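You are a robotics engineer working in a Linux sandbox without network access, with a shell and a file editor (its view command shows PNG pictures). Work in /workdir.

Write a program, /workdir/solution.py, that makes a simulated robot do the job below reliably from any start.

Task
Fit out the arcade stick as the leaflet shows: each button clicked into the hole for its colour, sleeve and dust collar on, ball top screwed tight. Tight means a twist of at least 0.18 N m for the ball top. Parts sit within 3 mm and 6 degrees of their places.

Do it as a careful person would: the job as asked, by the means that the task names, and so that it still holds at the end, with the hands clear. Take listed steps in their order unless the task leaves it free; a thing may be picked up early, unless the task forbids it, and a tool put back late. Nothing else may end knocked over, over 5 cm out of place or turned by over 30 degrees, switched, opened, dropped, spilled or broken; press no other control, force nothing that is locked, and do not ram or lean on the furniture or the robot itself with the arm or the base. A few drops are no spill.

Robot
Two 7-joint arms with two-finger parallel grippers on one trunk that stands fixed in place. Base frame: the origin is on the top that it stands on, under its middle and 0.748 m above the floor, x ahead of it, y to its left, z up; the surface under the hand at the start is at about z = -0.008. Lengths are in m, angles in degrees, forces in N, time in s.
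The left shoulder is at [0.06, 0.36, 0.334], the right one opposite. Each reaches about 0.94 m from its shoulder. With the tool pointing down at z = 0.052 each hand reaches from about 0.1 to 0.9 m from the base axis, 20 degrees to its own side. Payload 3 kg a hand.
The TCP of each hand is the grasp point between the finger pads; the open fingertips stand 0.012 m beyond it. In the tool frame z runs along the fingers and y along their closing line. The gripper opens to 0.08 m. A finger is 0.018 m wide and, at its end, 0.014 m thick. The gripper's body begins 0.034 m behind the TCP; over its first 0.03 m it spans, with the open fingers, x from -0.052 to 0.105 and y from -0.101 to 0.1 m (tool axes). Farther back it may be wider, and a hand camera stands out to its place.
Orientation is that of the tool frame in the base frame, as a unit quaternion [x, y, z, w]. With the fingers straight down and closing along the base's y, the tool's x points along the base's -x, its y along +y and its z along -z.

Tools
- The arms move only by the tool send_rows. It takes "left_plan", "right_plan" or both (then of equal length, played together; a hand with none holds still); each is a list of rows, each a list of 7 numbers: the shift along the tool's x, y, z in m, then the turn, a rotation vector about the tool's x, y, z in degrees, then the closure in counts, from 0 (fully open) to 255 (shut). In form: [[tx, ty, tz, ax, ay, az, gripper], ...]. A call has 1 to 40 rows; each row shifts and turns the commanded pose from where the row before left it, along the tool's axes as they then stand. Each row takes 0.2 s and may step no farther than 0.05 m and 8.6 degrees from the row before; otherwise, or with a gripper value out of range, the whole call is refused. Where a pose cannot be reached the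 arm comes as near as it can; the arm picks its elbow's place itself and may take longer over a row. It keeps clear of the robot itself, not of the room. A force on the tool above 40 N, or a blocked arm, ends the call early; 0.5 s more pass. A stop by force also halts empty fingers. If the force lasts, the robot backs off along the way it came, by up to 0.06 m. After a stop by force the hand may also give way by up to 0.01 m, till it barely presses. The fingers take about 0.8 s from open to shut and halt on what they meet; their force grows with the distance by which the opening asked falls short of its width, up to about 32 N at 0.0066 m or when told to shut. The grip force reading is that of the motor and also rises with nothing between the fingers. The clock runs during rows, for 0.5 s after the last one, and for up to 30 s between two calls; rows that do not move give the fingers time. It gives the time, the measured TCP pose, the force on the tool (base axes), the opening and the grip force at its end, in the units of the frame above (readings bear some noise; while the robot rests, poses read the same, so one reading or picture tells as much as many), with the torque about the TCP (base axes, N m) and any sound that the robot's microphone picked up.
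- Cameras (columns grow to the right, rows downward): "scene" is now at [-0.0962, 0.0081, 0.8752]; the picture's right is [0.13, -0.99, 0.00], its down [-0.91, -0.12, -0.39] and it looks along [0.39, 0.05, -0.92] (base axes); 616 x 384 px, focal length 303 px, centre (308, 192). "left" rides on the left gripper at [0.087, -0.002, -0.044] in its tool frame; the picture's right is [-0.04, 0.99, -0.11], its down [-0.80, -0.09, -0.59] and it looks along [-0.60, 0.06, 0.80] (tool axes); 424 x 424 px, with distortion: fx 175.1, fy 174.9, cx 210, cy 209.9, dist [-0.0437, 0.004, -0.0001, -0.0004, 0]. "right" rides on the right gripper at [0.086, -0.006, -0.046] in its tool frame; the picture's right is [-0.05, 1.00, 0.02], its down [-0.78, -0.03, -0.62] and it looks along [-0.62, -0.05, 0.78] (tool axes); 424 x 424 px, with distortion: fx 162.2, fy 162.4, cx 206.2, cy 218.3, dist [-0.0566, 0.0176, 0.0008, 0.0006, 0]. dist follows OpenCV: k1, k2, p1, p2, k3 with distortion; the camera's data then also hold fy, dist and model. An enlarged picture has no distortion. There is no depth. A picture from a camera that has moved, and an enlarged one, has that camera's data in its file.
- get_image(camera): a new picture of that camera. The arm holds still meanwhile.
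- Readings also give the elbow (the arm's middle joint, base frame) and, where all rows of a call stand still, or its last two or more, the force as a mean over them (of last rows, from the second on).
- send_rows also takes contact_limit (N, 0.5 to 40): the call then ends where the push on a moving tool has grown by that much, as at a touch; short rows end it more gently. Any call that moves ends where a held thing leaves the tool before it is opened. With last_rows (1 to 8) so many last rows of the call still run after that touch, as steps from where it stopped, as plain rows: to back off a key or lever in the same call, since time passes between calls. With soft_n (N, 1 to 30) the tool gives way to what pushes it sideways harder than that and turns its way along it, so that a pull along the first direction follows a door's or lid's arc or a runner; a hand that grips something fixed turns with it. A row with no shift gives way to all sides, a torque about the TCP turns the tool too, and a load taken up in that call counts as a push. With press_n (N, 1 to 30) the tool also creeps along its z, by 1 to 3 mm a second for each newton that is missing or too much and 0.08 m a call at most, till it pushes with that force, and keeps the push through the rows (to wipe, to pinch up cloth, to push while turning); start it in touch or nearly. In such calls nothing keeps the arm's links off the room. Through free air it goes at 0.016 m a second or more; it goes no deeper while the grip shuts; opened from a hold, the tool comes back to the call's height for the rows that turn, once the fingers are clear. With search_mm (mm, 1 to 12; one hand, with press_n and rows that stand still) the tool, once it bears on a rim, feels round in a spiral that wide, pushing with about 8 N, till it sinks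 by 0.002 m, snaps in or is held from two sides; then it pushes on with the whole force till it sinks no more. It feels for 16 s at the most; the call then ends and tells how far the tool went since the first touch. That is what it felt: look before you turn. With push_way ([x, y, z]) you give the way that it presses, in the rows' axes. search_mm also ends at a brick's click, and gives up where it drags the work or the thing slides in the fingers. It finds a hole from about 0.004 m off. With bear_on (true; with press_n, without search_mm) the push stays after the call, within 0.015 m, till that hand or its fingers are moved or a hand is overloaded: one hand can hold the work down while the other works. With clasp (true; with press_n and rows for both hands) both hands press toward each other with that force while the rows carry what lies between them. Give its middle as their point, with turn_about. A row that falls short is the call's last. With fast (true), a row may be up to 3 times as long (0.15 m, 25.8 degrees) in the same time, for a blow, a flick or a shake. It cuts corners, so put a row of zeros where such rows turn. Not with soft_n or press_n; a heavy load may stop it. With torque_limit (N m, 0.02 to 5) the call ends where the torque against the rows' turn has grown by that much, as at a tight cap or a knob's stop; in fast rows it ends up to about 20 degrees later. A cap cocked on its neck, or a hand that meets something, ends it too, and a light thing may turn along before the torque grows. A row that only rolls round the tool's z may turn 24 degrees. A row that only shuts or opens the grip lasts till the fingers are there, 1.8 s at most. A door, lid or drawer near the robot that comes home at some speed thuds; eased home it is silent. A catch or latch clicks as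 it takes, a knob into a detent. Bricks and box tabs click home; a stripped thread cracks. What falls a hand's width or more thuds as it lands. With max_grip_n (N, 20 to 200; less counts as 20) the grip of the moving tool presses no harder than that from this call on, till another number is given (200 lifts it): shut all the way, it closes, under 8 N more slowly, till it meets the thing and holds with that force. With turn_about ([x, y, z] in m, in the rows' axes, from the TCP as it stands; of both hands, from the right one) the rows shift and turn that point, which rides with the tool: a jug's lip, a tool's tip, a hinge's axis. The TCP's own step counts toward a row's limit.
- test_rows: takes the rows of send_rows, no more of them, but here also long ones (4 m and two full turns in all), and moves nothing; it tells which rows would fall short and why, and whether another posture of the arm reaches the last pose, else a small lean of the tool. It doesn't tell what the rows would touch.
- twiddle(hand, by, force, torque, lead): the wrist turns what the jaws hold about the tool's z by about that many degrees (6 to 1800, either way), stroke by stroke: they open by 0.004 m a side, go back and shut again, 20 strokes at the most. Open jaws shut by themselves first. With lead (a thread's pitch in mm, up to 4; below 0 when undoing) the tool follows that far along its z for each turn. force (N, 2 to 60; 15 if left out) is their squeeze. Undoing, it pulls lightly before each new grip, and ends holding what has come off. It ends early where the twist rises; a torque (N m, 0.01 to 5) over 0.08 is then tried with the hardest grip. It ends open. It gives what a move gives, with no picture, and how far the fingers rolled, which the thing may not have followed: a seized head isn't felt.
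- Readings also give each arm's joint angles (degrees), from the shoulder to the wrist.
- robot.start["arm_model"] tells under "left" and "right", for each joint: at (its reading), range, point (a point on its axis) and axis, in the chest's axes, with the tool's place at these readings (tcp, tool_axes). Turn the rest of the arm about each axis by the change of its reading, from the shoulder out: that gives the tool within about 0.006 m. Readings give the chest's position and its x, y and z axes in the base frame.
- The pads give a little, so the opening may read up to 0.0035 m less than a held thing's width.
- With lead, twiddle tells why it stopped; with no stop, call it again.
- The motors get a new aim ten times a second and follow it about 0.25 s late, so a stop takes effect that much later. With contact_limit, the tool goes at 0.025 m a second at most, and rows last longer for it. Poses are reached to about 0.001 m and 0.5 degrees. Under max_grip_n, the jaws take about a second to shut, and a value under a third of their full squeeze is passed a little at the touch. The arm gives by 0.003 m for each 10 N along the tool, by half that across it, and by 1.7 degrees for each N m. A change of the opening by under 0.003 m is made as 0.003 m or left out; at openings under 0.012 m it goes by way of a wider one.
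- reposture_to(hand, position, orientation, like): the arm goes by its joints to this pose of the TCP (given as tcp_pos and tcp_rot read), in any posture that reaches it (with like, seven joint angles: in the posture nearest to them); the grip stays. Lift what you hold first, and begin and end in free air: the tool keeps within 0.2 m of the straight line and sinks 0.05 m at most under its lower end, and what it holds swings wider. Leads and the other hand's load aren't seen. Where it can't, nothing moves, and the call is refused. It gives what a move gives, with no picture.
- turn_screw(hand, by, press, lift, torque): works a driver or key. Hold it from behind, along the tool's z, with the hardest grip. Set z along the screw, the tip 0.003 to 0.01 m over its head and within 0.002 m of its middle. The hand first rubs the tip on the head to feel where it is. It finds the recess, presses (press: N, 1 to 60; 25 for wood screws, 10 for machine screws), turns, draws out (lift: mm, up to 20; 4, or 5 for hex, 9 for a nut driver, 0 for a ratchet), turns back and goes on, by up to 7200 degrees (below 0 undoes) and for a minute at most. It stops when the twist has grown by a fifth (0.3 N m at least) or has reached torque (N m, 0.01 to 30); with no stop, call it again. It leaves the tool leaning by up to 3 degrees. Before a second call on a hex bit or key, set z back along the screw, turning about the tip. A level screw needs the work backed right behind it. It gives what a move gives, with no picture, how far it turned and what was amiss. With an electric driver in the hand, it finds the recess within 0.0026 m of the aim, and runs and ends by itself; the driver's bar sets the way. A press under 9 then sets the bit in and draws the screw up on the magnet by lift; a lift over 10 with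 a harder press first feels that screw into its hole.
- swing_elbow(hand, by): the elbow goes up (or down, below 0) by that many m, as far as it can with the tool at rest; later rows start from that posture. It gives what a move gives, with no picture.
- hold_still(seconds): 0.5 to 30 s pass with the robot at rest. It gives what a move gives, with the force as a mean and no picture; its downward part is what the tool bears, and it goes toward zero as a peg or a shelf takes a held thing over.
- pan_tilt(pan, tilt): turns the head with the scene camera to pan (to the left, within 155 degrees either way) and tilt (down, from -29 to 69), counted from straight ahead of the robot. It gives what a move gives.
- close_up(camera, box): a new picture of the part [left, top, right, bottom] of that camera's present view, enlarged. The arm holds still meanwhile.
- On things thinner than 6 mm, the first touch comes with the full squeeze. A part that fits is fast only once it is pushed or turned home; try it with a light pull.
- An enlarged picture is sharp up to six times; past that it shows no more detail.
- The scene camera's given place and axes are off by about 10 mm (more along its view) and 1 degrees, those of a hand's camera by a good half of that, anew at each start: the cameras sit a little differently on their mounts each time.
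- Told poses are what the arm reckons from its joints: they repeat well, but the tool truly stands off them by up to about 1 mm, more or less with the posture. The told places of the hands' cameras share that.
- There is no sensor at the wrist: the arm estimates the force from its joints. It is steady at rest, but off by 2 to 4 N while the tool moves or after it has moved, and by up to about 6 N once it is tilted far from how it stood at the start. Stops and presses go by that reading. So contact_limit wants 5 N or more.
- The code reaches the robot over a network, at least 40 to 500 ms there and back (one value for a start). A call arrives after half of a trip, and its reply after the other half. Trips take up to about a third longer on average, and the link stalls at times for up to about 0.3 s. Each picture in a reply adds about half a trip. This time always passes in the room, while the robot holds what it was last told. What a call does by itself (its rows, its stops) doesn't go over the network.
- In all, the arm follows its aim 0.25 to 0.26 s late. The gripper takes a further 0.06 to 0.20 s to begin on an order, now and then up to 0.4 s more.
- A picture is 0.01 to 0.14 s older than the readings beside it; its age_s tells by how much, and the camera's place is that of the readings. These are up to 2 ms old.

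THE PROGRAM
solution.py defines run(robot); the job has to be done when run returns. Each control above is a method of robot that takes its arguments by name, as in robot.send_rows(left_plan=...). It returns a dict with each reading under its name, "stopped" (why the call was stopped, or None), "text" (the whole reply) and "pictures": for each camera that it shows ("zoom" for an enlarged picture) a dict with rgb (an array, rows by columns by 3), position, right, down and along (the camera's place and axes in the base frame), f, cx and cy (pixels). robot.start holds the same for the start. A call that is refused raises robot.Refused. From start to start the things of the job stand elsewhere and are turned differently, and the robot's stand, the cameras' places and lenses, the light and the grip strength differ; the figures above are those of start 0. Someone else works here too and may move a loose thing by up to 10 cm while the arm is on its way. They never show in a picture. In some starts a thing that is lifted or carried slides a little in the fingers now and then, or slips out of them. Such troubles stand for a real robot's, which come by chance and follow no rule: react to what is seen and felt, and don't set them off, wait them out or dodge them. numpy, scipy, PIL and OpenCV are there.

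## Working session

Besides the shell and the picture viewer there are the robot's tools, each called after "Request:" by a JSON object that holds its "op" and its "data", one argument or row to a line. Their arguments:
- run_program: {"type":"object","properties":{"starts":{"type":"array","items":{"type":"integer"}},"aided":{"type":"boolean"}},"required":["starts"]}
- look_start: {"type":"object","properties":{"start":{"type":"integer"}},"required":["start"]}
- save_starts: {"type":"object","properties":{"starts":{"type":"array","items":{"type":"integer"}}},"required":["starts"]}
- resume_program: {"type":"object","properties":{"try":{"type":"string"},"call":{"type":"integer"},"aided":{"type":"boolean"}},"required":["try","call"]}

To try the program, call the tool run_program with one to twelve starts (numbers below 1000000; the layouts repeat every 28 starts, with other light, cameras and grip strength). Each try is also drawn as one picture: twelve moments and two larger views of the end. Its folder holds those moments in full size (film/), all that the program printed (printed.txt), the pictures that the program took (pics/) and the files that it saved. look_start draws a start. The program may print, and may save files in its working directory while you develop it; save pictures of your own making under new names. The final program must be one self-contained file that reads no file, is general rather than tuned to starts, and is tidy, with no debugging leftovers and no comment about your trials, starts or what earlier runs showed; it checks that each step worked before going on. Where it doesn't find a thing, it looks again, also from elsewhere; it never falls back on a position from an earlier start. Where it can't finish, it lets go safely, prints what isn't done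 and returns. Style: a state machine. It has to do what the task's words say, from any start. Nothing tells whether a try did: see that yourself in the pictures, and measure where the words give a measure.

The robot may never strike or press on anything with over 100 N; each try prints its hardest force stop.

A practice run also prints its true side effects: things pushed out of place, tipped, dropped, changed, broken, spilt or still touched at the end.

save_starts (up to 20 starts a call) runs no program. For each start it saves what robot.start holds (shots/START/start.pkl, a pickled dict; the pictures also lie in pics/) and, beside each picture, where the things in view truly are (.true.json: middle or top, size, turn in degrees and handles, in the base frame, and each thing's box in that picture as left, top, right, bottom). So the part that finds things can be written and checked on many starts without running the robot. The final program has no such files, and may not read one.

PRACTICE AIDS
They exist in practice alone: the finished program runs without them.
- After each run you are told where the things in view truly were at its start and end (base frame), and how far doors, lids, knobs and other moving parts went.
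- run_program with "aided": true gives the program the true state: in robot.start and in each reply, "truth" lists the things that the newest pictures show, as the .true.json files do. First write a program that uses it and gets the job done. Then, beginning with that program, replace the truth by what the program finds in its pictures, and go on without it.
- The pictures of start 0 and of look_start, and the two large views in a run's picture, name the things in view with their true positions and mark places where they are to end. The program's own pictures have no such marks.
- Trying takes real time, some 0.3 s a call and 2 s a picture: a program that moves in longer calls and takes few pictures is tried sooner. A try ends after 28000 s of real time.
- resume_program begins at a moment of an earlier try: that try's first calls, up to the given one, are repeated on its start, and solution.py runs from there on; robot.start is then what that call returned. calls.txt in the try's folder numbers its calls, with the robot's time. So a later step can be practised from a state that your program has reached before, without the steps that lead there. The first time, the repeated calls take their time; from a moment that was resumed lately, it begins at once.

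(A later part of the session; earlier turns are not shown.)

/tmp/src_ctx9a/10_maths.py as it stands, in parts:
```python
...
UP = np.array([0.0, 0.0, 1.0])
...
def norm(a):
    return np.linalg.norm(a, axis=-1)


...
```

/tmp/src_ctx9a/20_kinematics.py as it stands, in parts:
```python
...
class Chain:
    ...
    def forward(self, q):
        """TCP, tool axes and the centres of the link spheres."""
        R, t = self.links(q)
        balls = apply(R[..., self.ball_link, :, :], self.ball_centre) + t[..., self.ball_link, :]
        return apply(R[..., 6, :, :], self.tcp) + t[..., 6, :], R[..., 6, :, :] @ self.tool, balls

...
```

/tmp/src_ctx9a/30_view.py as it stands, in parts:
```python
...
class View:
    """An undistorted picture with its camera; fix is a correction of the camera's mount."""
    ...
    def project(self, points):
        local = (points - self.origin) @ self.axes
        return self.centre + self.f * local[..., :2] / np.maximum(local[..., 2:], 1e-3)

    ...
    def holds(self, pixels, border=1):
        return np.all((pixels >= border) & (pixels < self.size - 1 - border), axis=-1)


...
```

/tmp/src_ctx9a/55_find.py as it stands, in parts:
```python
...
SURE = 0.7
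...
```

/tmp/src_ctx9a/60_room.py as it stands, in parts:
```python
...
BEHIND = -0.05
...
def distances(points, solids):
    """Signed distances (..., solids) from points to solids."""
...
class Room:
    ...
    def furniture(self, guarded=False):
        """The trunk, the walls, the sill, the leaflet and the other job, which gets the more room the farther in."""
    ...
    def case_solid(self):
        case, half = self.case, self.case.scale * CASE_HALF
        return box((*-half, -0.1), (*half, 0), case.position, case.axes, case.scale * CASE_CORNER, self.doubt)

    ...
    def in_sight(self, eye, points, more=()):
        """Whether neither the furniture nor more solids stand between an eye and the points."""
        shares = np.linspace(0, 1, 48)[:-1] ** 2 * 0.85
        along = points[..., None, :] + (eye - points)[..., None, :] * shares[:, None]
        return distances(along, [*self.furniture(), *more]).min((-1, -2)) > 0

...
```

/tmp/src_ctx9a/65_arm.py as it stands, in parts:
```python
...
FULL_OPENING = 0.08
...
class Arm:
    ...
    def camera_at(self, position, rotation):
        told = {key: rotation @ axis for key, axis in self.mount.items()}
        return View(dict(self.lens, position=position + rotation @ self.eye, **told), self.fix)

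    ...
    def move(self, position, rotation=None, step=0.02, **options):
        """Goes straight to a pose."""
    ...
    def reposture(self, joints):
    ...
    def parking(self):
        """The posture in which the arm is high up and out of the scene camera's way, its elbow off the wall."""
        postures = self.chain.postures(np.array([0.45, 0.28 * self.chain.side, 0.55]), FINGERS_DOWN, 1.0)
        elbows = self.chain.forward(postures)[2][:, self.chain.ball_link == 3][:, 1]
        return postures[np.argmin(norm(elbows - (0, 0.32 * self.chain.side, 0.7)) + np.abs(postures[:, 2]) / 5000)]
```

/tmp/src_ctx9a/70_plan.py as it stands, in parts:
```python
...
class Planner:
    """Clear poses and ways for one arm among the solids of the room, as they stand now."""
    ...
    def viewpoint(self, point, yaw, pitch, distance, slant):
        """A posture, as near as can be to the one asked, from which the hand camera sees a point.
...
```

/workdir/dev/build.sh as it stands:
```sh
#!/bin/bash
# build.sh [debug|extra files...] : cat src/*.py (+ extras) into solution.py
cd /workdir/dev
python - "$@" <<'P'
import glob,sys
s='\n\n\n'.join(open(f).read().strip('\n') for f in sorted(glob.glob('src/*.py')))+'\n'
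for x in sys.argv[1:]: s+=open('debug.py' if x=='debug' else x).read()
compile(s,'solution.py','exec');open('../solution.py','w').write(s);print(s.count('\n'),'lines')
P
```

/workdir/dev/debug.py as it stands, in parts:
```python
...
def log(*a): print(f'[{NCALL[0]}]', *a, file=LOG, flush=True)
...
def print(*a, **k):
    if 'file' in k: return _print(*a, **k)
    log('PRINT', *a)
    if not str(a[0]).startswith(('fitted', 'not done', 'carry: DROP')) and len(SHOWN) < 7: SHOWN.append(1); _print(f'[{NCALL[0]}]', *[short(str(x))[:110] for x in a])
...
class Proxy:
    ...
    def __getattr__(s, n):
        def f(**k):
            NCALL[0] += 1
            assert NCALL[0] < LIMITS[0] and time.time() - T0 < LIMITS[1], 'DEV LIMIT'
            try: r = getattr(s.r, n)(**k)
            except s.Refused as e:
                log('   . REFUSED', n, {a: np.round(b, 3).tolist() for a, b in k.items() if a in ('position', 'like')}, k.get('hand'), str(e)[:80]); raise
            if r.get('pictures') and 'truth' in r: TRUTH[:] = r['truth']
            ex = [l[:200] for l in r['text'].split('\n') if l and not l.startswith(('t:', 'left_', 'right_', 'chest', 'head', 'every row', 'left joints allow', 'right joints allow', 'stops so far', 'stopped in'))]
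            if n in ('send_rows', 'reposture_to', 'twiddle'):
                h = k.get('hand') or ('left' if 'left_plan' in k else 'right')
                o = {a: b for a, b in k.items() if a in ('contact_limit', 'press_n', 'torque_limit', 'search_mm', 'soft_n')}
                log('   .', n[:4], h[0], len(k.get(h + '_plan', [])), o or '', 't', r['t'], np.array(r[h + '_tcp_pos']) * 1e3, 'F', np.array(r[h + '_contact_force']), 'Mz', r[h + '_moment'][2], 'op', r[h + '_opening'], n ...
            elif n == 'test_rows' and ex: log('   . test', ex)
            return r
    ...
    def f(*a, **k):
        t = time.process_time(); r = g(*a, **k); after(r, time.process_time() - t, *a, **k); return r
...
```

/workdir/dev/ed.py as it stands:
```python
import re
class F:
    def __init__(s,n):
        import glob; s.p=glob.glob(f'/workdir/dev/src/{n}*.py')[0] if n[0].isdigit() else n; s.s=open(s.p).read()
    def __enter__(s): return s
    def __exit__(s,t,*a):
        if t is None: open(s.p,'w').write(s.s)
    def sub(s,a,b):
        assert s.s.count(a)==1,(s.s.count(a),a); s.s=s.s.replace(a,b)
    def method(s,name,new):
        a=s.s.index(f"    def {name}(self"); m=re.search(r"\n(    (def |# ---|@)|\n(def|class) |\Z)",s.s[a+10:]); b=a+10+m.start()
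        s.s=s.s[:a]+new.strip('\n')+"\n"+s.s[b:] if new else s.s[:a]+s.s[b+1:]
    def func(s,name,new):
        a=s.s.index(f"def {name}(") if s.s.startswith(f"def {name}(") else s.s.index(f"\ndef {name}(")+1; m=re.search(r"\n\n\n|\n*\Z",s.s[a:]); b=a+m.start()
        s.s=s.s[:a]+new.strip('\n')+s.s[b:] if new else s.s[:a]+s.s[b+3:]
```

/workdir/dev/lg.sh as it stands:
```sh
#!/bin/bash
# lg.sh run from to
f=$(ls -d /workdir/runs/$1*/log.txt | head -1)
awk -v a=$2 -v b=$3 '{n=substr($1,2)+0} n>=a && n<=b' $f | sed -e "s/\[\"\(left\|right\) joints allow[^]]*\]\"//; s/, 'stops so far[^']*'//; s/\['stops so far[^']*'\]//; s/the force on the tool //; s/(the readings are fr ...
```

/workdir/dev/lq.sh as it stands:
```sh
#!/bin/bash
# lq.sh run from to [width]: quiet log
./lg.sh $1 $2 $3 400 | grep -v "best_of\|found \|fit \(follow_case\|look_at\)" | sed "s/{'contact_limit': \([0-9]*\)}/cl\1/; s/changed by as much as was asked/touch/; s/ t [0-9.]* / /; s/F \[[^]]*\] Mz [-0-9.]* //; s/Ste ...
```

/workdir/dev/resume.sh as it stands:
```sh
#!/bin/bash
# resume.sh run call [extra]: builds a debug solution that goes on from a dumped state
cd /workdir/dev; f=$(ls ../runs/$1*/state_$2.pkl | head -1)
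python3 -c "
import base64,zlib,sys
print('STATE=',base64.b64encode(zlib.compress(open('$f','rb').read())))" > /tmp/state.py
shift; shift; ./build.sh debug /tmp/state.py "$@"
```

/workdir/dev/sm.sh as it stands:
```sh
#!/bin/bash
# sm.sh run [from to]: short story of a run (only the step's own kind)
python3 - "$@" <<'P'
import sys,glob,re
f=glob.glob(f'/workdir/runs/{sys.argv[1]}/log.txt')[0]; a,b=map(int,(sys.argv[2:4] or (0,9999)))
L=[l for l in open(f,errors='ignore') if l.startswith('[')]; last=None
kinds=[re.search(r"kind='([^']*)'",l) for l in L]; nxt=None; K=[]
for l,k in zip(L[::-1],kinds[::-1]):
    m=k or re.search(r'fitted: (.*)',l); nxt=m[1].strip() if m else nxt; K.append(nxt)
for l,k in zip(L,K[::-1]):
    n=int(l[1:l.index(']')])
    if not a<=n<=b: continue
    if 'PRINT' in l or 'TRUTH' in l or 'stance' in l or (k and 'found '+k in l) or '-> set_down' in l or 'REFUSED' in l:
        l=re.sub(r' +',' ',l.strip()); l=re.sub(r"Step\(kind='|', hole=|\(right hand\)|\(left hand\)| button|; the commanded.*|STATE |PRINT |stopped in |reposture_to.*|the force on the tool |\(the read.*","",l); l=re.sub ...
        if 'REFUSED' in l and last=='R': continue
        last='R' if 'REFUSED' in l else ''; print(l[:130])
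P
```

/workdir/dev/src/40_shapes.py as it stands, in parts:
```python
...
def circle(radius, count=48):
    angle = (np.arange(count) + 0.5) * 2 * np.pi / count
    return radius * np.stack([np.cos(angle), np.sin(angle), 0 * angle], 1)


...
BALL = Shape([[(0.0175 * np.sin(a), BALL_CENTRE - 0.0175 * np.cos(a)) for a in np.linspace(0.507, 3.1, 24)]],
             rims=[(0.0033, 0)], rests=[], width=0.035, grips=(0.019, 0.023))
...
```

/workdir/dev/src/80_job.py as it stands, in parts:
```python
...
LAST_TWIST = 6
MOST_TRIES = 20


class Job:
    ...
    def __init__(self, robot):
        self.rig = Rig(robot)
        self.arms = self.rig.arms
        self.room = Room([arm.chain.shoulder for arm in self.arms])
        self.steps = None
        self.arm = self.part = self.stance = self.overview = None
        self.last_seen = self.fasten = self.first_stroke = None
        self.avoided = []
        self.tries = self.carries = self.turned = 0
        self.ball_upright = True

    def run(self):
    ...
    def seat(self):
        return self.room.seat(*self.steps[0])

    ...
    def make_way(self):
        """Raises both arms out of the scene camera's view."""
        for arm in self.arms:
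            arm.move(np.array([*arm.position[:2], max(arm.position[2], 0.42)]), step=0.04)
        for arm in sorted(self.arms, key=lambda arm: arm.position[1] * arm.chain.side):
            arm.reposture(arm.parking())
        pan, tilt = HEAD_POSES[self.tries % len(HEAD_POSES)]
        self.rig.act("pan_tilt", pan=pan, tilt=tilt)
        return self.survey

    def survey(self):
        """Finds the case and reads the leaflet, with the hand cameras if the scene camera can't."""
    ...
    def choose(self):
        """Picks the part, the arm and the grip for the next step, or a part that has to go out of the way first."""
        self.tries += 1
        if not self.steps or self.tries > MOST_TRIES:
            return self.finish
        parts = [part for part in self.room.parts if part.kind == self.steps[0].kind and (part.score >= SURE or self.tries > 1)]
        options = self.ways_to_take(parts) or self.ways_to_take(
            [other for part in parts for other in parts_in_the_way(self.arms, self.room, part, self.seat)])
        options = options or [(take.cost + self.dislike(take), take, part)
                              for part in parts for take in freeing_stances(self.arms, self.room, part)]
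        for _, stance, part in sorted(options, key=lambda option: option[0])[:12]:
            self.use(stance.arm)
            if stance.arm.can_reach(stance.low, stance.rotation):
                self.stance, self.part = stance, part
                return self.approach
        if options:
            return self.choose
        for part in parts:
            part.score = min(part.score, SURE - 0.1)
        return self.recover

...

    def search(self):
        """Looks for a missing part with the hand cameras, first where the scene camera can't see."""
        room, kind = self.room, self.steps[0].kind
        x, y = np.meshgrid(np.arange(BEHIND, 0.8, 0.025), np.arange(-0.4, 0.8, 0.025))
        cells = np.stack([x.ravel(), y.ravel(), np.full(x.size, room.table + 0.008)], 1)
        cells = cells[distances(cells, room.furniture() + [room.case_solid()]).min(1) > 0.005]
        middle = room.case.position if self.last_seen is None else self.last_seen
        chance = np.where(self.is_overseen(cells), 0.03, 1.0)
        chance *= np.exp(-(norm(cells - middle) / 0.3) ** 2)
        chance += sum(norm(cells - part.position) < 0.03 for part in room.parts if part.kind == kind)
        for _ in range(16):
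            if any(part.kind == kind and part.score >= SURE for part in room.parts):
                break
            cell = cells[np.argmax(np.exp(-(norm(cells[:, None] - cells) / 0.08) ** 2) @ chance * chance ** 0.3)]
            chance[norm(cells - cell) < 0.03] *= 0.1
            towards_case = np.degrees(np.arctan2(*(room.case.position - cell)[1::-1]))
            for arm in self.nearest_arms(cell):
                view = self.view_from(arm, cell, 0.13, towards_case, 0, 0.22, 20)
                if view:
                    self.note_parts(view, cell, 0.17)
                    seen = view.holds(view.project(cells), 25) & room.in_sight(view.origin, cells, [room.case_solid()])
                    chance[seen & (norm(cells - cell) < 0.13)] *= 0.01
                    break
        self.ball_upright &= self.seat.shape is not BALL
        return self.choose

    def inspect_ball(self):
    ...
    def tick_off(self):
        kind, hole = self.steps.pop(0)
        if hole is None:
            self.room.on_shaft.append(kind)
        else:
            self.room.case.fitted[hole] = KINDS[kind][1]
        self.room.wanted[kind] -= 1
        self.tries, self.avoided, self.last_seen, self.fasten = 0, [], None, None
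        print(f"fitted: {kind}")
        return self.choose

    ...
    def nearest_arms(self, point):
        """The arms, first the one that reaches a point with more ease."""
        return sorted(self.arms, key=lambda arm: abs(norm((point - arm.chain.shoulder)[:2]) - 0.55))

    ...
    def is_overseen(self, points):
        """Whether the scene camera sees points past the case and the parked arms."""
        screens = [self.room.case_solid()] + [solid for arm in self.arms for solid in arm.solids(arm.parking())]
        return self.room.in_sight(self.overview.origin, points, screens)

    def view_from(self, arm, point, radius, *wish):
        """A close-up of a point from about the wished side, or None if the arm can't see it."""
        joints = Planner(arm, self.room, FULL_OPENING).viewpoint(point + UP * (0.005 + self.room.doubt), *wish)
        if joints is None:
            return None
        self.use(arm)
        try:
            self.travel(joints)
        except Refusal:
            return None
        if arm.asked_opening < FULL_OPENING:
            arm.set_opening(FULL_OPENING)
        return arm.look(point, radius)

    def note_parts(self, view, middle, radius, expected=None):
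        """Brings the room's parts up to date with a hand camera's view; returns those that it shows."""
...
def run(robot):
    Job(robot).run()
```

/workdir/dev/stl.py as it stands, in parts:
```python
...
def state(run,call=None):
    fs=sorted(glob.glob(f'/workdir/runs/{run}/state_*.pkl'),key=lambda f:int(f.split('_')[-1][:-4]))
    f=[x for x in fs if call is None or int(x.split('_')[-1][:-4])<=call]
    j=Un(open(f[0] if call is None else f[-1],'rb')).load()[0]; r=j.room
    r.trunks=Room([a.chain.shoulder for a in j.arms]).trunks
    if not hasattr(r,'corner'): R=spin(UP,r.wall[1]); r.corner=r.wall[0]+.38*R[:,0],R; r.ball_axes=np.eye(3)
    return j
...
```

View /workdir/dev/t.png

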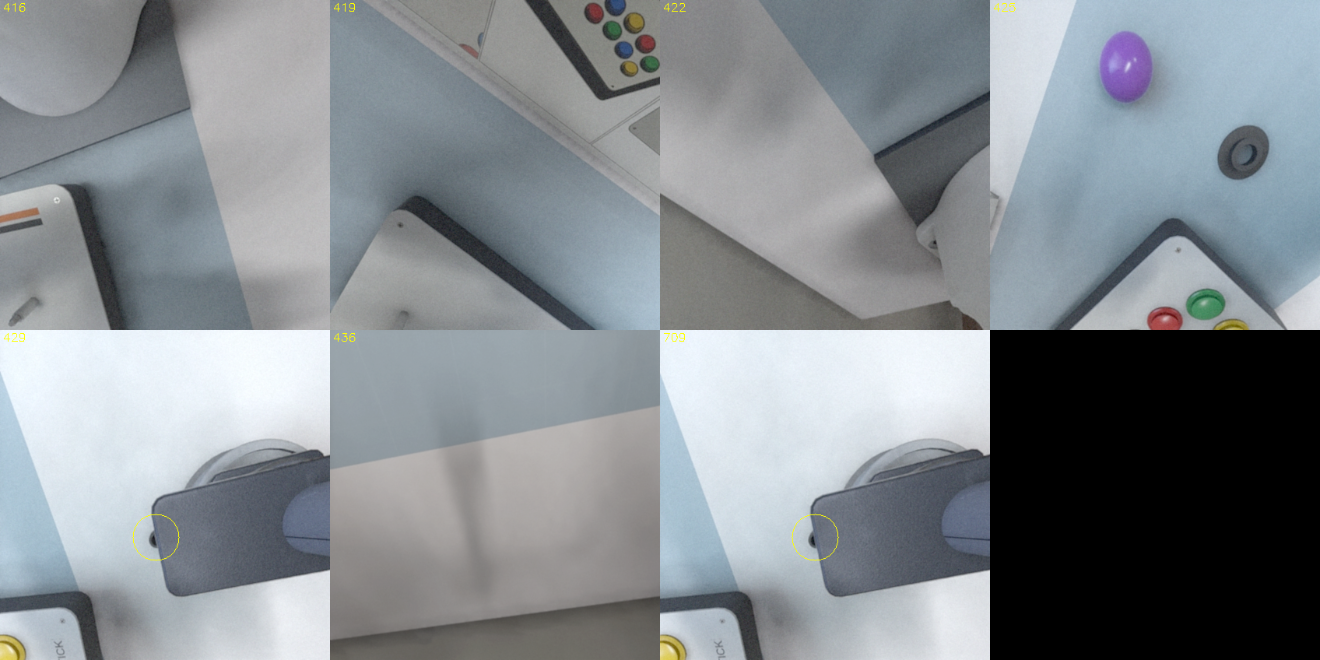

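```bash
cd /workdir/dev && cat lib.py | head -20; cat > t_search.py <<'E'
# geometric coverage of search(): t_search.py run call
from stl import *
import sys,time
def cover(run,call,rounds=3):
    j=state(run,call); room=j.room; kind=j.steps[0].kind; room.parts=[p for p in room.parts if p.kind!=kind]; j.last_seen=None
    x,y=np.meshgrid(np.arange(-.03,.75,.01),np.arange(-.3,.75,.01)); G=np.stack([x.ravel(),y.ravel(),np.full(x.size,room.table+.008)],1)
    free=distances(G,room.furniture()+[room.case_solid()]).min(1)>.015; R=G[:,None]+circle(.008,6)
    st=np.where(free,np.where(j.is_overseen(R).all(1),1,9),0); n=[0]; out=[]
    def view_from(arm,point,radius,*wish):
        q=Planner(arm,room,FULL_OPENING).viewpoint(point+UP*.005,*wish)
        return None if q is None else arm.camera_at(*arm.chain.forward(q)[:2])
    def note(view,mid,rad):
        n[0]+=1; s=(st==9)&(norm(G-mid)<.13); s[s]=room.in_sight(view.origin,R[s],[room.case_solid()]).all(1)&view.holds(view.project(G[s]),10); st[s]=2+j.tries-1
    j.view_from,j.note_parts=view_from,note; out.append(int((st==9).sum()))
    for j.tries in range(1,rounds+1):
        n[0]=0; t=time.process_time(); j.search(); out.append((n[0],int((st==9).sum()),round(time.process_time()-t)))
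    print(run,out)
    col=np.zeros((10,3),np.uint8); col[1]=150; col[2]=(0,200,0); col[3]=(0,220,220); col[4]=(255,120,0); col[9]=(0,0,255)
    return cv2.resize(col[st].reshape(*x.shape,3).transpose(1,0,2)[::-1,::-1].copy(),None,fx=4,fy=4,interpolation=0)
if __name__=='__main__':
    from multiprocessing import Pool
    runs=['046_start5600','046_start812023','046_start250022','046_start77030','046_start555565','046_start612352']
    ims=Pool(3).starmap(cover,[(r,200) for r in runs])
    cv2.imwrite('t.png',np.vstack([np.hstack(ims[:3]),np.hstack(ims[3:])]))
E
nproc; time python3 t_search.py
```

```text
import glob,os
for f in sorted(glob.glob('/workdir/dev/src/*.py')):
    exec(compile(open(f).read(),f,'exec'))
np.set_printoptions(precision=4,suppress=True,linewidth=200)
import pickle,sys,time
def load(s): return pickle.load(open(glob.glob(f'/workdir/runs/01[1-3]_start{s}/data.pkl')[0],'rb'))
def draw(view,body,hiders=(),mag=1,crop=None,im=None):
    if im is None: im=cv2.resize((255*(view.picture['rgb']/255.)**.6).astype(np.uint8),None,fx=mag,fy=mag,interpolation=cv2.INTER_CUBIC)
    for P,N,look in outline(view,body,hiders)[0]:
        for u in view.project(P): cv2.circle(im,tuple(np.round(((u+.5)*mag-.5)*16).astype(int).tolist()),12,(0,255,255),-1,cv2.LINE_AA,4)
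    if crop:
        u=(view.project(body.position)+.5)*mag; im=cv2.getRectSubPix(im,(crop,crop),tuple(map(float,u)))
    return im
def mont(ims,n,f='/workdir/dev/t.png'):
    ims=list(ims);ims+=[ims[0]*0]*(-len(ims)%n)
    cv2.imwrite(f,np.vstack([np.hstack(ims[i:i+n]) for i in range(0,len(ims),n)])[:,:,::-1])
import json
def pic(path):
    j=json.load(open(path+'.json'));j={k:(np.array(v) if isinstance(v,list) else v) for k,v in j.items()};j['rgb']=cv2.imread(path+'.png')[:,:,::-1].copy();return j
def mkroom(v):
2multiprocessing.pool.RemoteTraceback: 
"""
Traceback (most recent call last):
  File "/workdir/dev/t_search.py", line 8, in cover
    st=np.where(free,np.where(j.is_overseen(R).all(1),1,9),0); n=[0]; out=[]
                              ~~~~~~~~~~~~~^^^
  File "/workdir/dev/src/80_job.py", line 596, in is_overseen
    return self.room.in_sight(self.overview.origin, points, screens)
                              ^^^^^^^^^^^^^^^^^^^^
AttributeError: 'NoneType' object has no attribute 'origin'
"""

The above exception was the direct cause of the following exception:

Traceback (most recent call last):
  File "/workdir/dev/t_search.py", line 23, in <module>
    ims=Pool(3).starmap(cover,[(r,200) for r in runs])
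AttributeError: 'NoneType' object has no attribute 'origin'

real	0m0.605s
user	0m0.715s
sys	0m0.118s
```

View /workdir/dev/t.png

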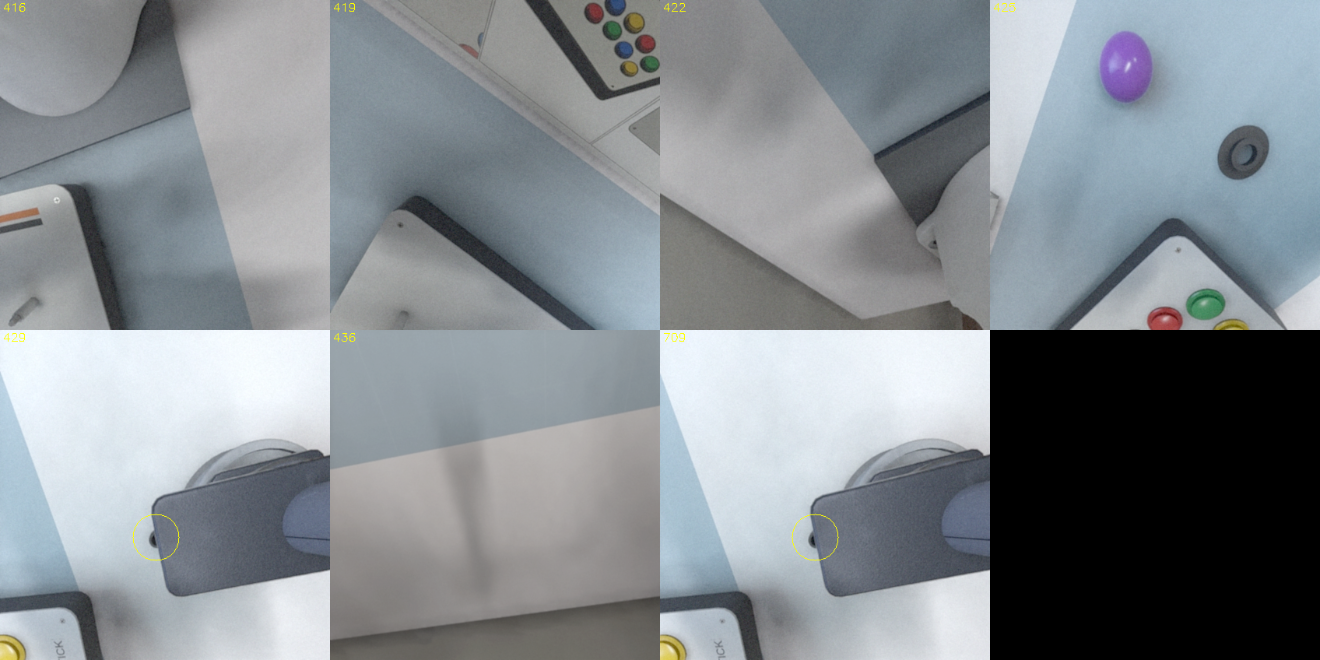

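```bash
cd /workdir/dev && python3 - <<'E'
s=open('t_search.py').read()
s=s.replace("j.last_seen=None\n","j.last_seen=None\n    j.overview=View(pic([f for f in sorted(glob.glob(f'/workdir/runs/{run}/pics/*_scene.png')) if '/000_' not in f][0][:-4]),j.rig.scene_fix)\n").replace("Pool(3)","Pool(2)")
open('t_search.py','w').write(s)
E
ls ../runs | grep ^046 | tr '\n' ' '; time python3 t_search.py 2>&1 | tail -8
```

```text
046_start1027 046_start120012 046_start250022 046_start31221 046_start333326 046_start404055 046_start555565 046_start5600 046_start612352 046_start700021 046_start77030 046_start812023 
Still running in the background as job /tmp/bash_jobs.1000/69f45958a7cd (pid 11865).
```

```bash
ps aux | grep t_search | head -5; cat /tmp/bash_jobs.1000/69f45958a7cd/stdout; kill -- -$(cat /tmp/bash_jobs.1000/69f45958a7cd/pid); cd /workdir/dev; cat src/00_head.py; cat > t_x.py <<'E'
from t_search import *
import cProfile,pstats
cProfile.run("im=cover('046_start5600',200,1)",'/tmp/p'); pstats.Stats('/tmp/p').sort_stats('cumtime').print_stats(8); cv2.imwrite('t.png',im)
E
OMP_NUM_THREADS=1 OPENBLAS_NUM_THREADS=1 timeout 200 python3 t_x.py | cut -c1-140 | tail -20
```

```text
agent    11908  0.0  0.0   4320  2648 ?        S    10:33   0:00 grep t_search
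046_start1027 046_start120012 046_start250022 046_start31221 046_start333326 046_start404055 046_start555565 046_start5600 046_start612352 046_start700021 046_start77030 046_start812023 """Fits out the arcade stick: eight buttons, then sleeve, dust collar and ball top.

The job is a state machine (class Job, at the end). Before it come the tools that it uses:
the arms' kinematics, the fitting of outlines in pictures, a model of the room and a planner.
"""
import copy
import functools
import itertools
from collections import Counter, namedtuple

import cv2
import numpy as np
from scipy.optimize import least_squares
from scipy.sparse.csgraph import dijkstra
from scipy.spatial.transform import Rotation
```

```bash
cd /workdir/dev; cat > t_x.py <<'E'
import faulthandler; faulthandler.dump_traceback_later(40,exit=True)
from t_search import *
im=cover('046_start5600',200,1); cv2.imwrite('t.png',im)
E
free -m | head -2; timeout 60 python3 t_x.py 2>&1 | cut -c1-140 | tail -12; echo rc ${PIPESTATUS[0]}
```

```text
               total        used        free      shared  buff/cache   available
Mem:            3984         241        3839          13          54        3742
rc 137
```

```bash
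cd /workdir/dev && python3 - <<'E'
s=open('t_search.py').read()
s=s.replace("j.is_overseen(R).all(1)","np.concatenate([j.is_overseen(r).all(1) for r in np.array_split(R,60)])")
s=s.replace("    from multiprocessing import Pool\n","").replace("Pool(2).starmap(cover,[(r,200) for r in runs])","[cover(r,200,int(sys.argv[1])) for r in runs]").replace("print(run,out)","print(run,out,flush=True)")
open('t_search.py','w').write(s)
E
time timeout 500 python3 t_search.py 1 2>&1 | tail -8
```

```text
046_start5600 [917, (6, 356, 4)]
046_start812023 [671, (10, 59, 4)]
046_start250022 [593, (7, 278, 3)]
046_start77030 [341, (6, 147, 3)]
046_start555565 [641, (7, 205, 3)]
046_start612352 [603, (6, 167, 4)]
real	0m27.748s
user	0m47.853s
sys	0m3.509s
```

View /workdir/dev/t.png

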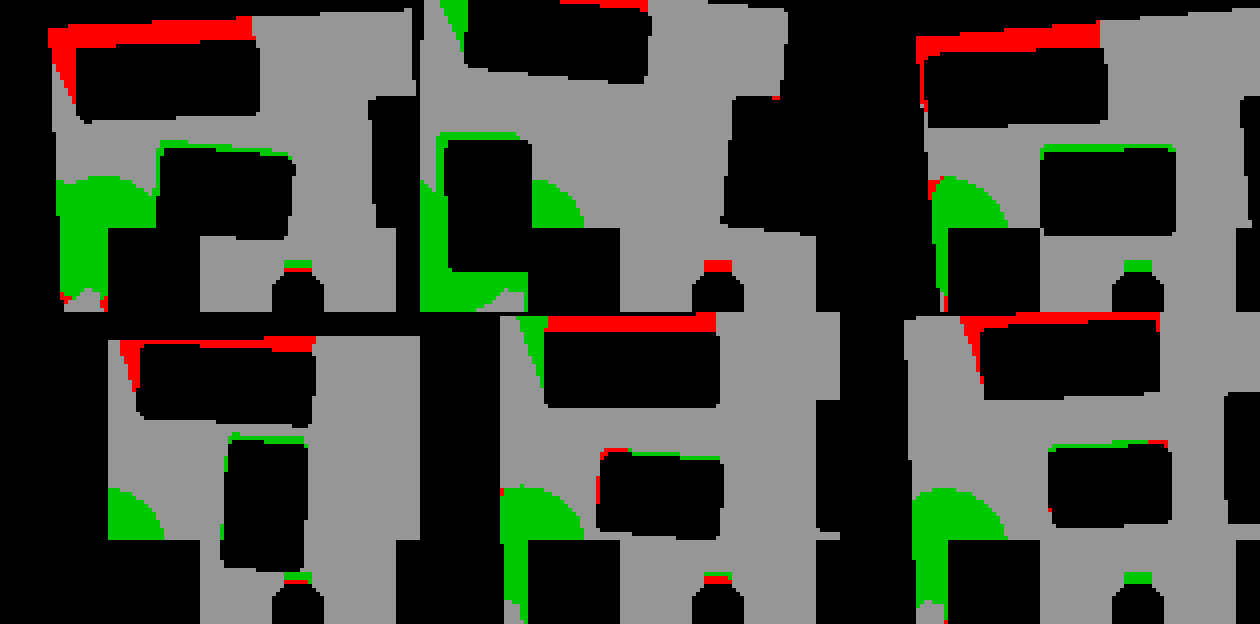

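```bash
cd /workdir/dev && python3 - <<'E'
from ed import *
with F('80') as f:
    f.method('search','''
    def search(self):
        """Looks for a missing part with the hand cameras, from another side in each round."""
        room, kind = self.room, self.steps[0].kind
        x, y = np.meshgrid(np.arange(BEHIND, 0.8, 0.0125), np.arange(-0.4, 0.8, 0.0125))
        cells = np.stack([x.ravel(), y.ravel(), np.full(x.size, room.table + 0.008)], 1)
        chance = self.chances(cells, kind)
        for _ in range(18):
            if any(part.kind == kind and part.score >= SURE for part in room.parts):
                break
            cell = cells[np.argmax(cv2.GaussianBlur(chance.reshape(x.shape), (0, 0), 4.5).ravel() * np.sqrt(chance))]
            chance[norm(cells - cell) < 0.03] *= 0.1
            yaw = np.degrees(np.arctan2(*(room.case.position - cell)[1::-1])) + 100 * self.vain_searches
            for arm in self.nearest_arms(cell):
                view = self.view_from(arm, cell, 0.13, yaw, 0, 0.22, 20)
                if view:
                    self.note_parts(view, cell, 0.17)
                    near = np.flatnonzero(norm(cells - cell) < 0.13)
                    seen = view.holds(view.project(cells[near]), 25) & room.in_sight(view.origin, cells[near], [room.case_solid()])
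                    chance[near[seen]] *= 0.01
                    break
        else:
            self.vain_searches += 1
        self.ball_upright &= self.seat.shape is not BALL
        return self.choose
''')
    f.sub('''    def view_from(self''','''    def chances(self, cells, kind):
        """How likely a missing part is at each cell: most near its last place, where the scene camera can't see."""
        room, (foot, axes, _) = self.room, self.room.card
        overseen = np.concatenate([self.is_overseen(some) for some in np.array_split(cells, 8)])
        chance = np.where(overseen | ((cells - foot) @ axes[:, 0] > 0.1), 0.03, 1.0)
        chance *= np.exp(-(norm(cells - (room.case.position if self.last_seen is None else self.last_seen)) / 0.3) ** 2)
        chance += sum(norm(cells - part.position) < 0.03 for part in room.parts if part.kind == kind)
        return chance * (distances(cells, room.furniture() + [room.case_solid()]).min(1) > 0.005)

    def view_from(self''')
    f.sub("self.tries = self.carries = self.turned = 0","self.tries = self.carries = self.turned = self.vain_searches = 0")
    f.sub("self.tries, self.avoided, self.last_seen, self.fasten = 0, [], None, None","self.tries = self.vain_searches = 0\n        self.avoided, self.last_seen, self.fasten = [], None, None")
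s=open('stl.py').read(); s=s.replace("    return j\n@functools","    j.vain_searches=getattr(j,'vain_searches',0)\n    return j\n@functools"); open('stl.py','w').write(s)
E
grep -n "STATE\b" debug.py | head; time timeout 500 python3 t_search.py 3 2>&1 | tail -8
```

```text
57:    log('STATE ->', r and r.__name__, f'cpu {dt:.1f}')
86:    if 'STATE' in globals():
88:        j, name, NCALL[0] = Un(io.BytesIO(zlib.decompress(base64.b64decode(STATE)))).load()
046_start5600 [917, (18, 266, 2), (18, 266, 2), (18, 266, 2)]
046_start812023 [671, (18, 38, 3), (18, 38, 2), (18, 38, 2)]
046_start250022 [593, (16, 264, 2), (16, 264, 2), (17, 264, 2)]
046_start77030 [341, (18, 100, 2), (18, 100, 2), (18, 100, 2)]
046_start555565 [641, (18, 200, 2), (18, 197, 2), (18, 197, 2)]
046_start612352 [603, (18, 132, 2), (18, 127, 2), (18, 115, 2)]
real	0m37.062s
user	1m6.365s
sys	0m5.339s
```

View /workdir/dev/t.png

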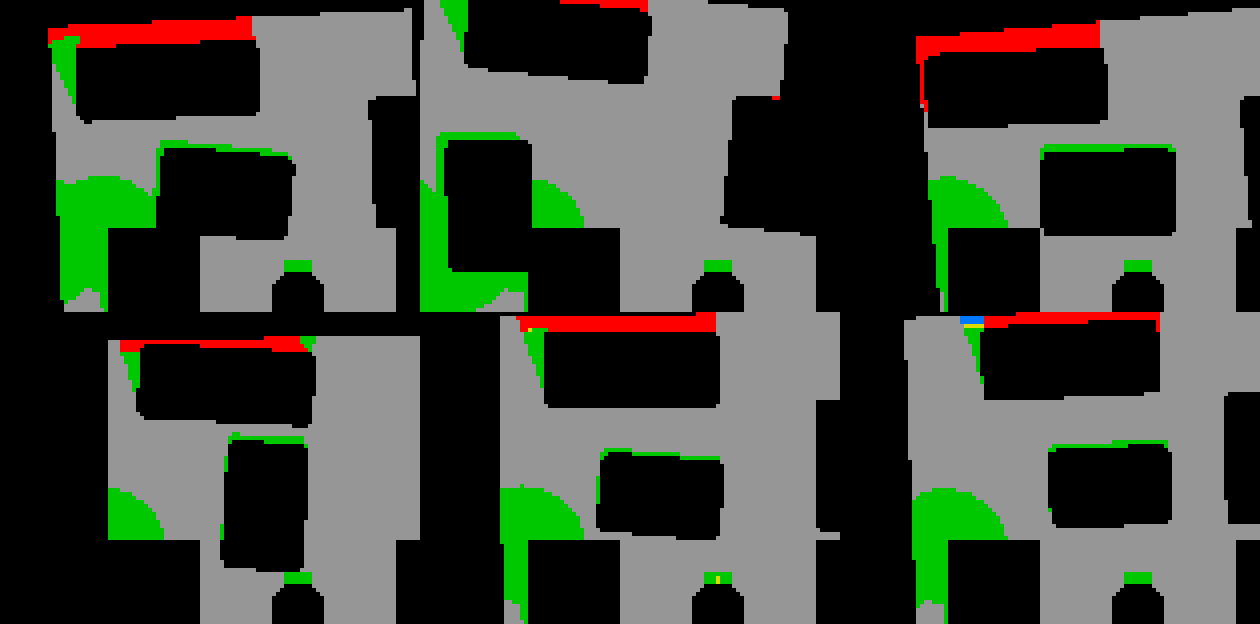

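```bash
cd /workdir/dev && python3 - <<'E'
from ed import *
with F('80') as f:
    f.sub("if not self.steps or self.tries > MOST_TRIES:","if not self.steps or self.tries > MOST_TRIES or self.vain_searches > MOST_SEARCHES:")
    f.sub("MOST_TRIES = 20\n","MOST_TRIES = 20\nMOST_SEARCHES = 6\n")
    f.sub('''            arm.reposture(arm.parking())
        pan''','''            try:
                arm.reposture(arm.parking())
            except Refusal:
                arm.move(arm.chain.forward(arm.parking())[0])
                arm.reposture(arm.parking())
        pan''')
import glob,re
from collections import Counter
C=Counter()
for f in sorted(glob.glob('../runs/04[0-9]_*/log.txt')):
    L=open(f,errors='ignore').read().splitlines()
    for i,l in enumerate(L):
        if '-> catch_thread' in l:
            k=i+1; turns=[]
            while k<len(L) and 'STATE' not in L[k]:
                if 'torque_limit' in L[k]: turns.append(int(L[k].split()[4])*6-6)
                k+=1
            r=L[k].split()[3] if k<len(L) else '?'; C[len(turns),r]+=1
            if len(turns)>1: print(f.split('/')[2],l[:6],turns,r)
print(C)
E
sed -n 1,100p debug.py | cut -c1-220
```

```text
045_start12 [485]  [36, 24] screw
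046_start77030 [506]  [90, 42] set_down
Counter({(1, 'screw'): 23, (2, 'screw'): 1, (2, 'set_down'): 1})


# ======== DEV ONLY
import pickle, time, sys, os
np.set_printoptions(precision=1, suppress=True, linewidth=200)
LOG = open('log.txt', 'w'); REC = []; SHOWN = []; TRUTH = []; NCALL = [0]; LIMITS = [1500, 2400]; T0 = time.time()
def log(*a): print(f'[{NCALL[0]}]', *a, file=LOG, flush=True)
_print = print
def print(*a, **k):
    if 'file' in k: return _print(*a, **k)
    log('PRINT', *a)
    if not str(a[0]).startswith(('fitted', 'not done', 'carry: DROP')) and len(SHOWN) < 7: SHOWN.append(1); _print(f'[{NCALL[0]}]', *[short(str(x))[:110] for x in a])
NAMES = {'sleeve': 'shaft sleeve', 'collar': 'dust collar', 'ball top': 'ball top', **{c + ' button': c + ' arcade button' for c in COLOURS}}
def err(p):
    T = [t for t in TRUTH if t['name'] == NAMES[p.kind]]
    if not T: return ''
    t = min(T, key=lambda t: norm(p.position - t['centre']))
    return f"err {(p.position - t['centre']) * 1e3} truetilt {t['tilt']}"
def desc(p): return f'{p.kind} {p.position * 1e3} tilt {p.tilt:.1f} s {p.score:.2f} {err(p)}'
def short(s):
    import re
    return re.sub(r'\(.*?\)|stopped in |the force on the tool |; the commanded.*', '', s or '')
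class Proxy:
    def __init__(s, r): s.r = r; s.start = r.start; s.Refused = r.Refused
    def __getattr__(s, n):
        def f(**k):
            NCALL[0] += 1
            assert NCALL[0] < LIMITS[0] and time.time() - T0 < LIMITS[1], 'DEV LIMIT'
            try: r = getattr(s.r, n)(**k)
            except s.Refused as e:
                log('   . REFUSED', n, {a: np.round(b, 3).tolist() for a, b in k.items() if a in ('position', 'like')}, k.get('hand'), str(e)[:80]); raise
            if r.get('pictures') and 'truth' in r: TRUTH[:] = r['truth']
            ex = [l[:200] for l in r['text'].split('\n') if l and not l.startswith(('t:', 'left_', 'right_', 'chest', 'head', 'every row', 'left joints allow', 'right joints allow', 'stops so far', 'stopped in'))]
            if n in ('send_rows', 'reposture_to', 'twiddle'):
                h = k.get('hand') or ('left' if 'left_plan' in k else 'right')
                o = {a: b for a, b in k.items() if a in ('contact_limit', 'press_n', 'torque_limit', 'search_mm', 'soft_n')}
                log('   .', n[:4], h[0], len(k.get(h + '_plan', [])), o or '', 't', r['t'], np.array(r[h + '_tcp_pos']) * 1e3, 'F', np.array(r[h + '_contact_force']), 'Mz', r[h + '_moment'][2], 'op', r[h + '_opening'], n
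            elif n == 'test_rows' and ex: log('   . test', ex)
            return r
        return f
def wrapf(owner, name, after):
    g = owner[name] if isinstance(owner, dict) else getattr(owner, name)
    @functools.wraps(g)
    def f(*a, **k):
        t = time.process_time(); r = g(*a, **k); after(r, time.process_time() - t, *a, **k); return r
    owner.__setitem__(name, f) if isinstance(owner, dict) else setattr(owner, name, f)
class Pk(pickle.Pickler):
    def persistent_id(s, o):
        if isinstance(o, type) and globals().get(o.__name__) is o and o.__name__ != 'Rotation': return o.__name__
        if isinstance(o, Shape): return next(n for n in ('BUTTON', 'SLEEVE', 'COLLAR', 'BALL') if o is globals()[n])
        if isinstance(o, Proxy): return 'PROXY'
        if isinstance(o, View): return 'NONE'
class Un(pickle.Unpickler):
    def persistent_load(s, n): return globals().get(n)
def st(r, dt, j):
    if r and r.__name__ in ('choose', 'carry', 'screw'): Pk(open(f'state_{NCALL[0]}.pkl', 'wb')).dump((j, r.__name__, NCALL[0]))
    log('STATE ->', r and r.__name__, f'cpu {dt:.1f}')
    if r and r.__name__ in ('approach', 'insert'):
        s = j.stance; log('  stance', j.steps[0], s.arm.name, f'cost {s.cost:.1f} pitch {s.pitch:.0f} yaw {np.degrees(np.arctan2(-s.rotation[0, 1], s.rotation[1, 1])):.0f}', s.low * 1e3)
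for n in 'make_way survey calibrate choose approach grasp search carry insert check_seat press catch_thread screw tighten tick_off set_down recover inspect_ball'.split():
    if hasattr(Job, n): wrapf(Job, n, st)
def ff(r, dt, view, body, slack, reaches, hiders=(), frame=None):
    who = sys._getframe(2).f_code.co_name
    if who in ('attempts', '<listcomp>', 'find_case'): return
    if isinstance(r, Part): log('  fit', who, desc(r), 'moved', (r.position - body.position) @ (np.eye(3) if frame is None else frame) * 1e3)
    else: log('  fit', who, f'case s {r.score:.2f} moved', (r.position - body.position) * 1e3, f'{angle_between(r.axes, body.axes):.2f}')
    REC.append((NCALL[0], who, {k: v for k, v in view.picture.items() if k != 'rgb'}, view.origin, view.axes, {k: copy.copy(v) for k, v in vars(body).items() if k != 'shape'}, r.position, r.axes, hiders, frame, list(TRUT
wrapf(globals(), 'fit', ff)
def fp(r, dt, view, room, area=None, hiders=(), expected=None):
    for p in r:
        log('  found', desc(p))
        if expected and p.kind == expected.kind: REC.append((NCALL[0], 'hover', {k: v for k, v in view.picture.items() if k != 'rgb'}, view.origin, view.axes, {k: v for k, v in vars(p).items() if k != 'shape'}, p.positio
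wrapf(globals(), 'find_parts', fp)
def fb(r, dt, v, b, h):
    log('  signs', [(round(float(s), 1), round(np.degrees(np.arccos(-w[2])))) for s, w in r], err(b))
    pickle.dump((v.picture, v.origin, v.axes, b.scale, b.position, b.axes, h, err(b)), open(f'ball_{NCALL[0]}.pkl', 'wb'))
wrapf(globals(), 'signs_of_bore', fb)
wrapf(Job, 'inspect_ball', lambda r, dt, j: log('PRINT inspected', [desc(p) for p in j.room.parts if p.shape is BALL]))
def ad(r, dt, S, c):
    T = [t for t in TRUTH if 'case' in t['name']]
    log('ADJUST', [(n[0], round(float(c.score), 2)) for n, v, c in S], f'rms {r[2] * 1e3:.2f} k {r[1].scale:.4f}', r[1].position * 1e3, T and (T[0]['centre'], T[0]['size'], T[0]['foot_top_z']), 'table %.1f' % (r[1].posit
wrapf(globals(), 'adjust', ad)
def run(robot):
    global PROXY
    PROXY = Proxy(robot)
    if 'STATE' in globals():
        import io, base64, zlib
        j, name, NCALL[0] = Un(io.BytesIO(zlib.decompress(base64.b64decode(STATE)))).load()
        j.make_way = getattr(j, name)
        if 'patch' in globals(): patch(j)
    else: j = Job(PROXY)
    try: j.run()
    finally:
        pickle.dump(REC, open('rec.pkl', 'wb')); _print('left', j.steps and j.steps[0], 'real %.0f s cpu %.0f' % (time.time() - T0, time.process_time()))
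```

```bash
cd /workdir/dev && python3 - <<'E'
s=open('debug.py').read()
s=s.replace("catch_thread screw tighten","catch_thread screw stroke review_seat tighten").replace("        j.make_way = getattr(j, name)\n","        j.make_way = getattr(j, name); j.vain_searches = getattr(j, 'vain_searches', 0)\n")
open('debug.py','w').write(s)
E
grep -c "MOST_SEARCHES" src/80_job.py; grep -c REFUSED <(./lg.sh 046_start250022 0 229 60); ./resume.sh 046_start250022 229
```

```text
2
0
2276 lines
```

Request:
{"op": "resume_program", "data": {
  "try": "046_start250022",
  "call": 229,
  "aided": true
}}

```text
start 250022: the program ran to its end; ended at 952 s after 339 calls; force stops 0; side effects: none; picture: runs/047_start250022/film.png
truly, at the start (base frame, m): arcade stick case middle [0.261, 0.071, 0.042], turned -90.0 degrees; dust collar middle [0.311, -0.235, 0.003], turned 133.0 degrees; yellow arcade button middle [0.392, 0.217, 0.011], turned 84.0 degrees; blue arcade button middle [0.175, 0.308, 0.011], turned -42.0 degrees; green arcade button middle [0.119, 0.176, 0.011], turned -144.0 degrees; red arcade button middle [0.383, -0.235, 0.011], turned 81.0 degrees; green arcade button middle [0.079, 0.067, 0.011], turned -92.0 degrees; red arcade button middle [-0.017, -0.132, 0.011], turned -46.0 degrees; yellow arcade button middle [0.124, 0.015, 0.011], turned -103.0 degrees; blue arcade button middle [0.214, 0.264, 0.011], turned -134.0 degrees; ball top middle [0.12, -0.149, 0.014], turned -91.0 degrees; arcade stick leaflet middle [0.541, 0.302, 0.126], turned -88.0 degrees; white fan middle [0.453, -0.378, 0.004], turned -100.0 degrees; dust filter middle [0.392, -0.299, 0.001], turned -94.0 degrees; thumb nut middle [0.45, -0.434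, 0.003], turned 133.0 degrees; speed knob middle [0.465, -0.495, 0.005], turned 117.0 degrees
truly, at the end (base frame, m): arcade stick case middle [0.26, 0.072, 0.042], turned -90.0 degrees; shaft sleeve middle [0.26, 0.165, 0.064], turned 41.0 degrees; dust collar middle [0.259, 0.165, 0.056], turned 101.0 degrees; yellow arcade button middle [0.281, 0.074, 0.045], turned 170.0 degrees; blue arcade button middle [0.239, -0.045, 0.045], turned -43.0 degrees; green arcade button middle [0.295, -0.01, 0.045], turned -65.0 degrees; red arcade button middle [0.283, -0.05, 0.045], turned 82.0 degrees; green arcade button middle [0.236, 0.079, 0.045], turned -136.0 degrees; red arcade button middle [0.25, 0.038, 0.045], turned -65.0 degrees; yellow arcade button middle [0.25, -0.005, 0.045], turned 146.0 degrees; blue arcade button middle [0.295, 0.032, 0.045], turned -148.0 degrees; ball top middle [0.26, 0.165, 0.095], turned -13.0 degrees
truly, parts that move: second window sash turns from 0 (shut) to 80 (open) degrees: 0 at the start, 0 to 0 on the way, 0 at the end
left [] real 769 s cpu 121
```

```bash
cd /workdir/dev && ./sm.sh 047_start250022 229 320; ./lq.sh 047_start250022 238 256 130 | grep -v test; ./resume.sh 046_start812023 525; grep -c REFUSED <(./lg.sh 046_start812023 0 525 60)
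```

```text
[237] stance blue7) right cost 14 pitch -33 yaw 160 [174 308 35]
[242] found blue [175 308 12] tilt 0.0 s 0.94 err [0.2 0. 1.2] truetilt 0
[251] stance blue7) right cost 5.0 pitch -33 yaw 150 [240 -47 71]
[274] fitted: blue
[278] stance yellow6) left cost 11 pitch 10 yaw -30 [124 15 23]
[283] found yellow [123 15 12] tilt 0.0 s 1.00 err [-0.2 0.8 1.3] truetilt 0
[291] stance yellow6) left cost 5.8 pitch 10 yaw -140 [249 -4.7 69]
[315] fitted: yellow
[316] stance red5) left cost 9.7 pitch 15 yaw -120 [ -17 -132 23]
[317] stance red5) left cost 10 pitch 20 yaw -150 [ -17 -132 23]
[318] stance red5) left cost 10 pitch 10 yaw -60 [ -17 -132 23]
[319] stance red5) left cost 11 pitch -20 yaw 30 [ -17 -132 23]
[320] stance red5) left cost 12 pitch -10 yaw 120 [ -17 -132 23]
[238] . repo r 0 [262. 138. 125.5] op 0.0333 [ 28 23 39 127 -15 38 -34] 
[239] . repo r 0 [200.4 230.4 104.9] op 0.0333 [ 25 44 50 113 -22 41 -54] 
[240] . repo r 0 [174.4 308. 104.5] op 0.0333 [ 24 65 60 98 -28 44 -75] 
[241] . send r 2 [174.5 307.9 104.9] op 0.0422 
[243] -> grasp cpu 0.8
[244] . send r 11 cl10 [175.7 308.5 51.6] op 0.0422 
[245] . send r 6 cl6 [175.5 307.7 35.4] op 0.0422 
[246] . send r 2 [175.7 308.1 36.8] op 0.024 
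[247] . send r 6 [175.5 307.7 105. ] op 0.024 
[247] -> carry cpu 0.0
[248] fit check_grip blue button [175.2 308.8 79.7] tilt 0.1 s 0.69 err [ 0.2 0.8 -0.3] truetilt 0 moved [ 0.1 -1.1 0.7]
[248] fit check_grip blue button [174.8 308.9 79.8] tilt 2.1 s 0.78 err [-0.2 0.9 -0.2] truetilt 0 moved [-0.3 -1.1 0.8]
[249] . send r 1 [175.6 307. 117.6] op 0.024 
[250] . send r 19 [240.7 -47.2 118.4] op 0.0243 
[251] -> insert cpu 0.4
[251] stance 'blue button', hole=7) right cost 5.0 pitch -33 yaw 150 [240.1 -47. 71.6]
[253] fit check_grip blue button [240.5 -46.2 93.2] tilt 0.2 s 0.75 err [ 0.5 -0.2 0.2] truetilt 1 moved [-0.1 0.1 -0.1]
[253] fit check_grip blue button [240.5 -46.2 93.5] tilt 2.9 s 0.84 err [ 0.5 -0.2 0.5] truetilt 1 moved [-0.2 0.1 -0.3]
[254] . send r 5 cl10 [240.7 -46.7 95.2] op 0.0243 
[255] fit check_grip blue button [240.2 -46.1 70.3] tilt 0.2 s 0.71 err [ 0.2 -0.1 0.3] truetilt 1 moved [-0.2 0.4 -0.2]
[255] fit check_grip blue button [240.3 -46.1 70.4] tilt 1.6 s 0.76 err [ 0.3 -0.1 0.4] truetilt 1 moved [-0.2 0.4 -0.4]
[256] . send r 1 cl10 [240.6 -45.7 91.6] op 0.0243 
2276 lines
0
```

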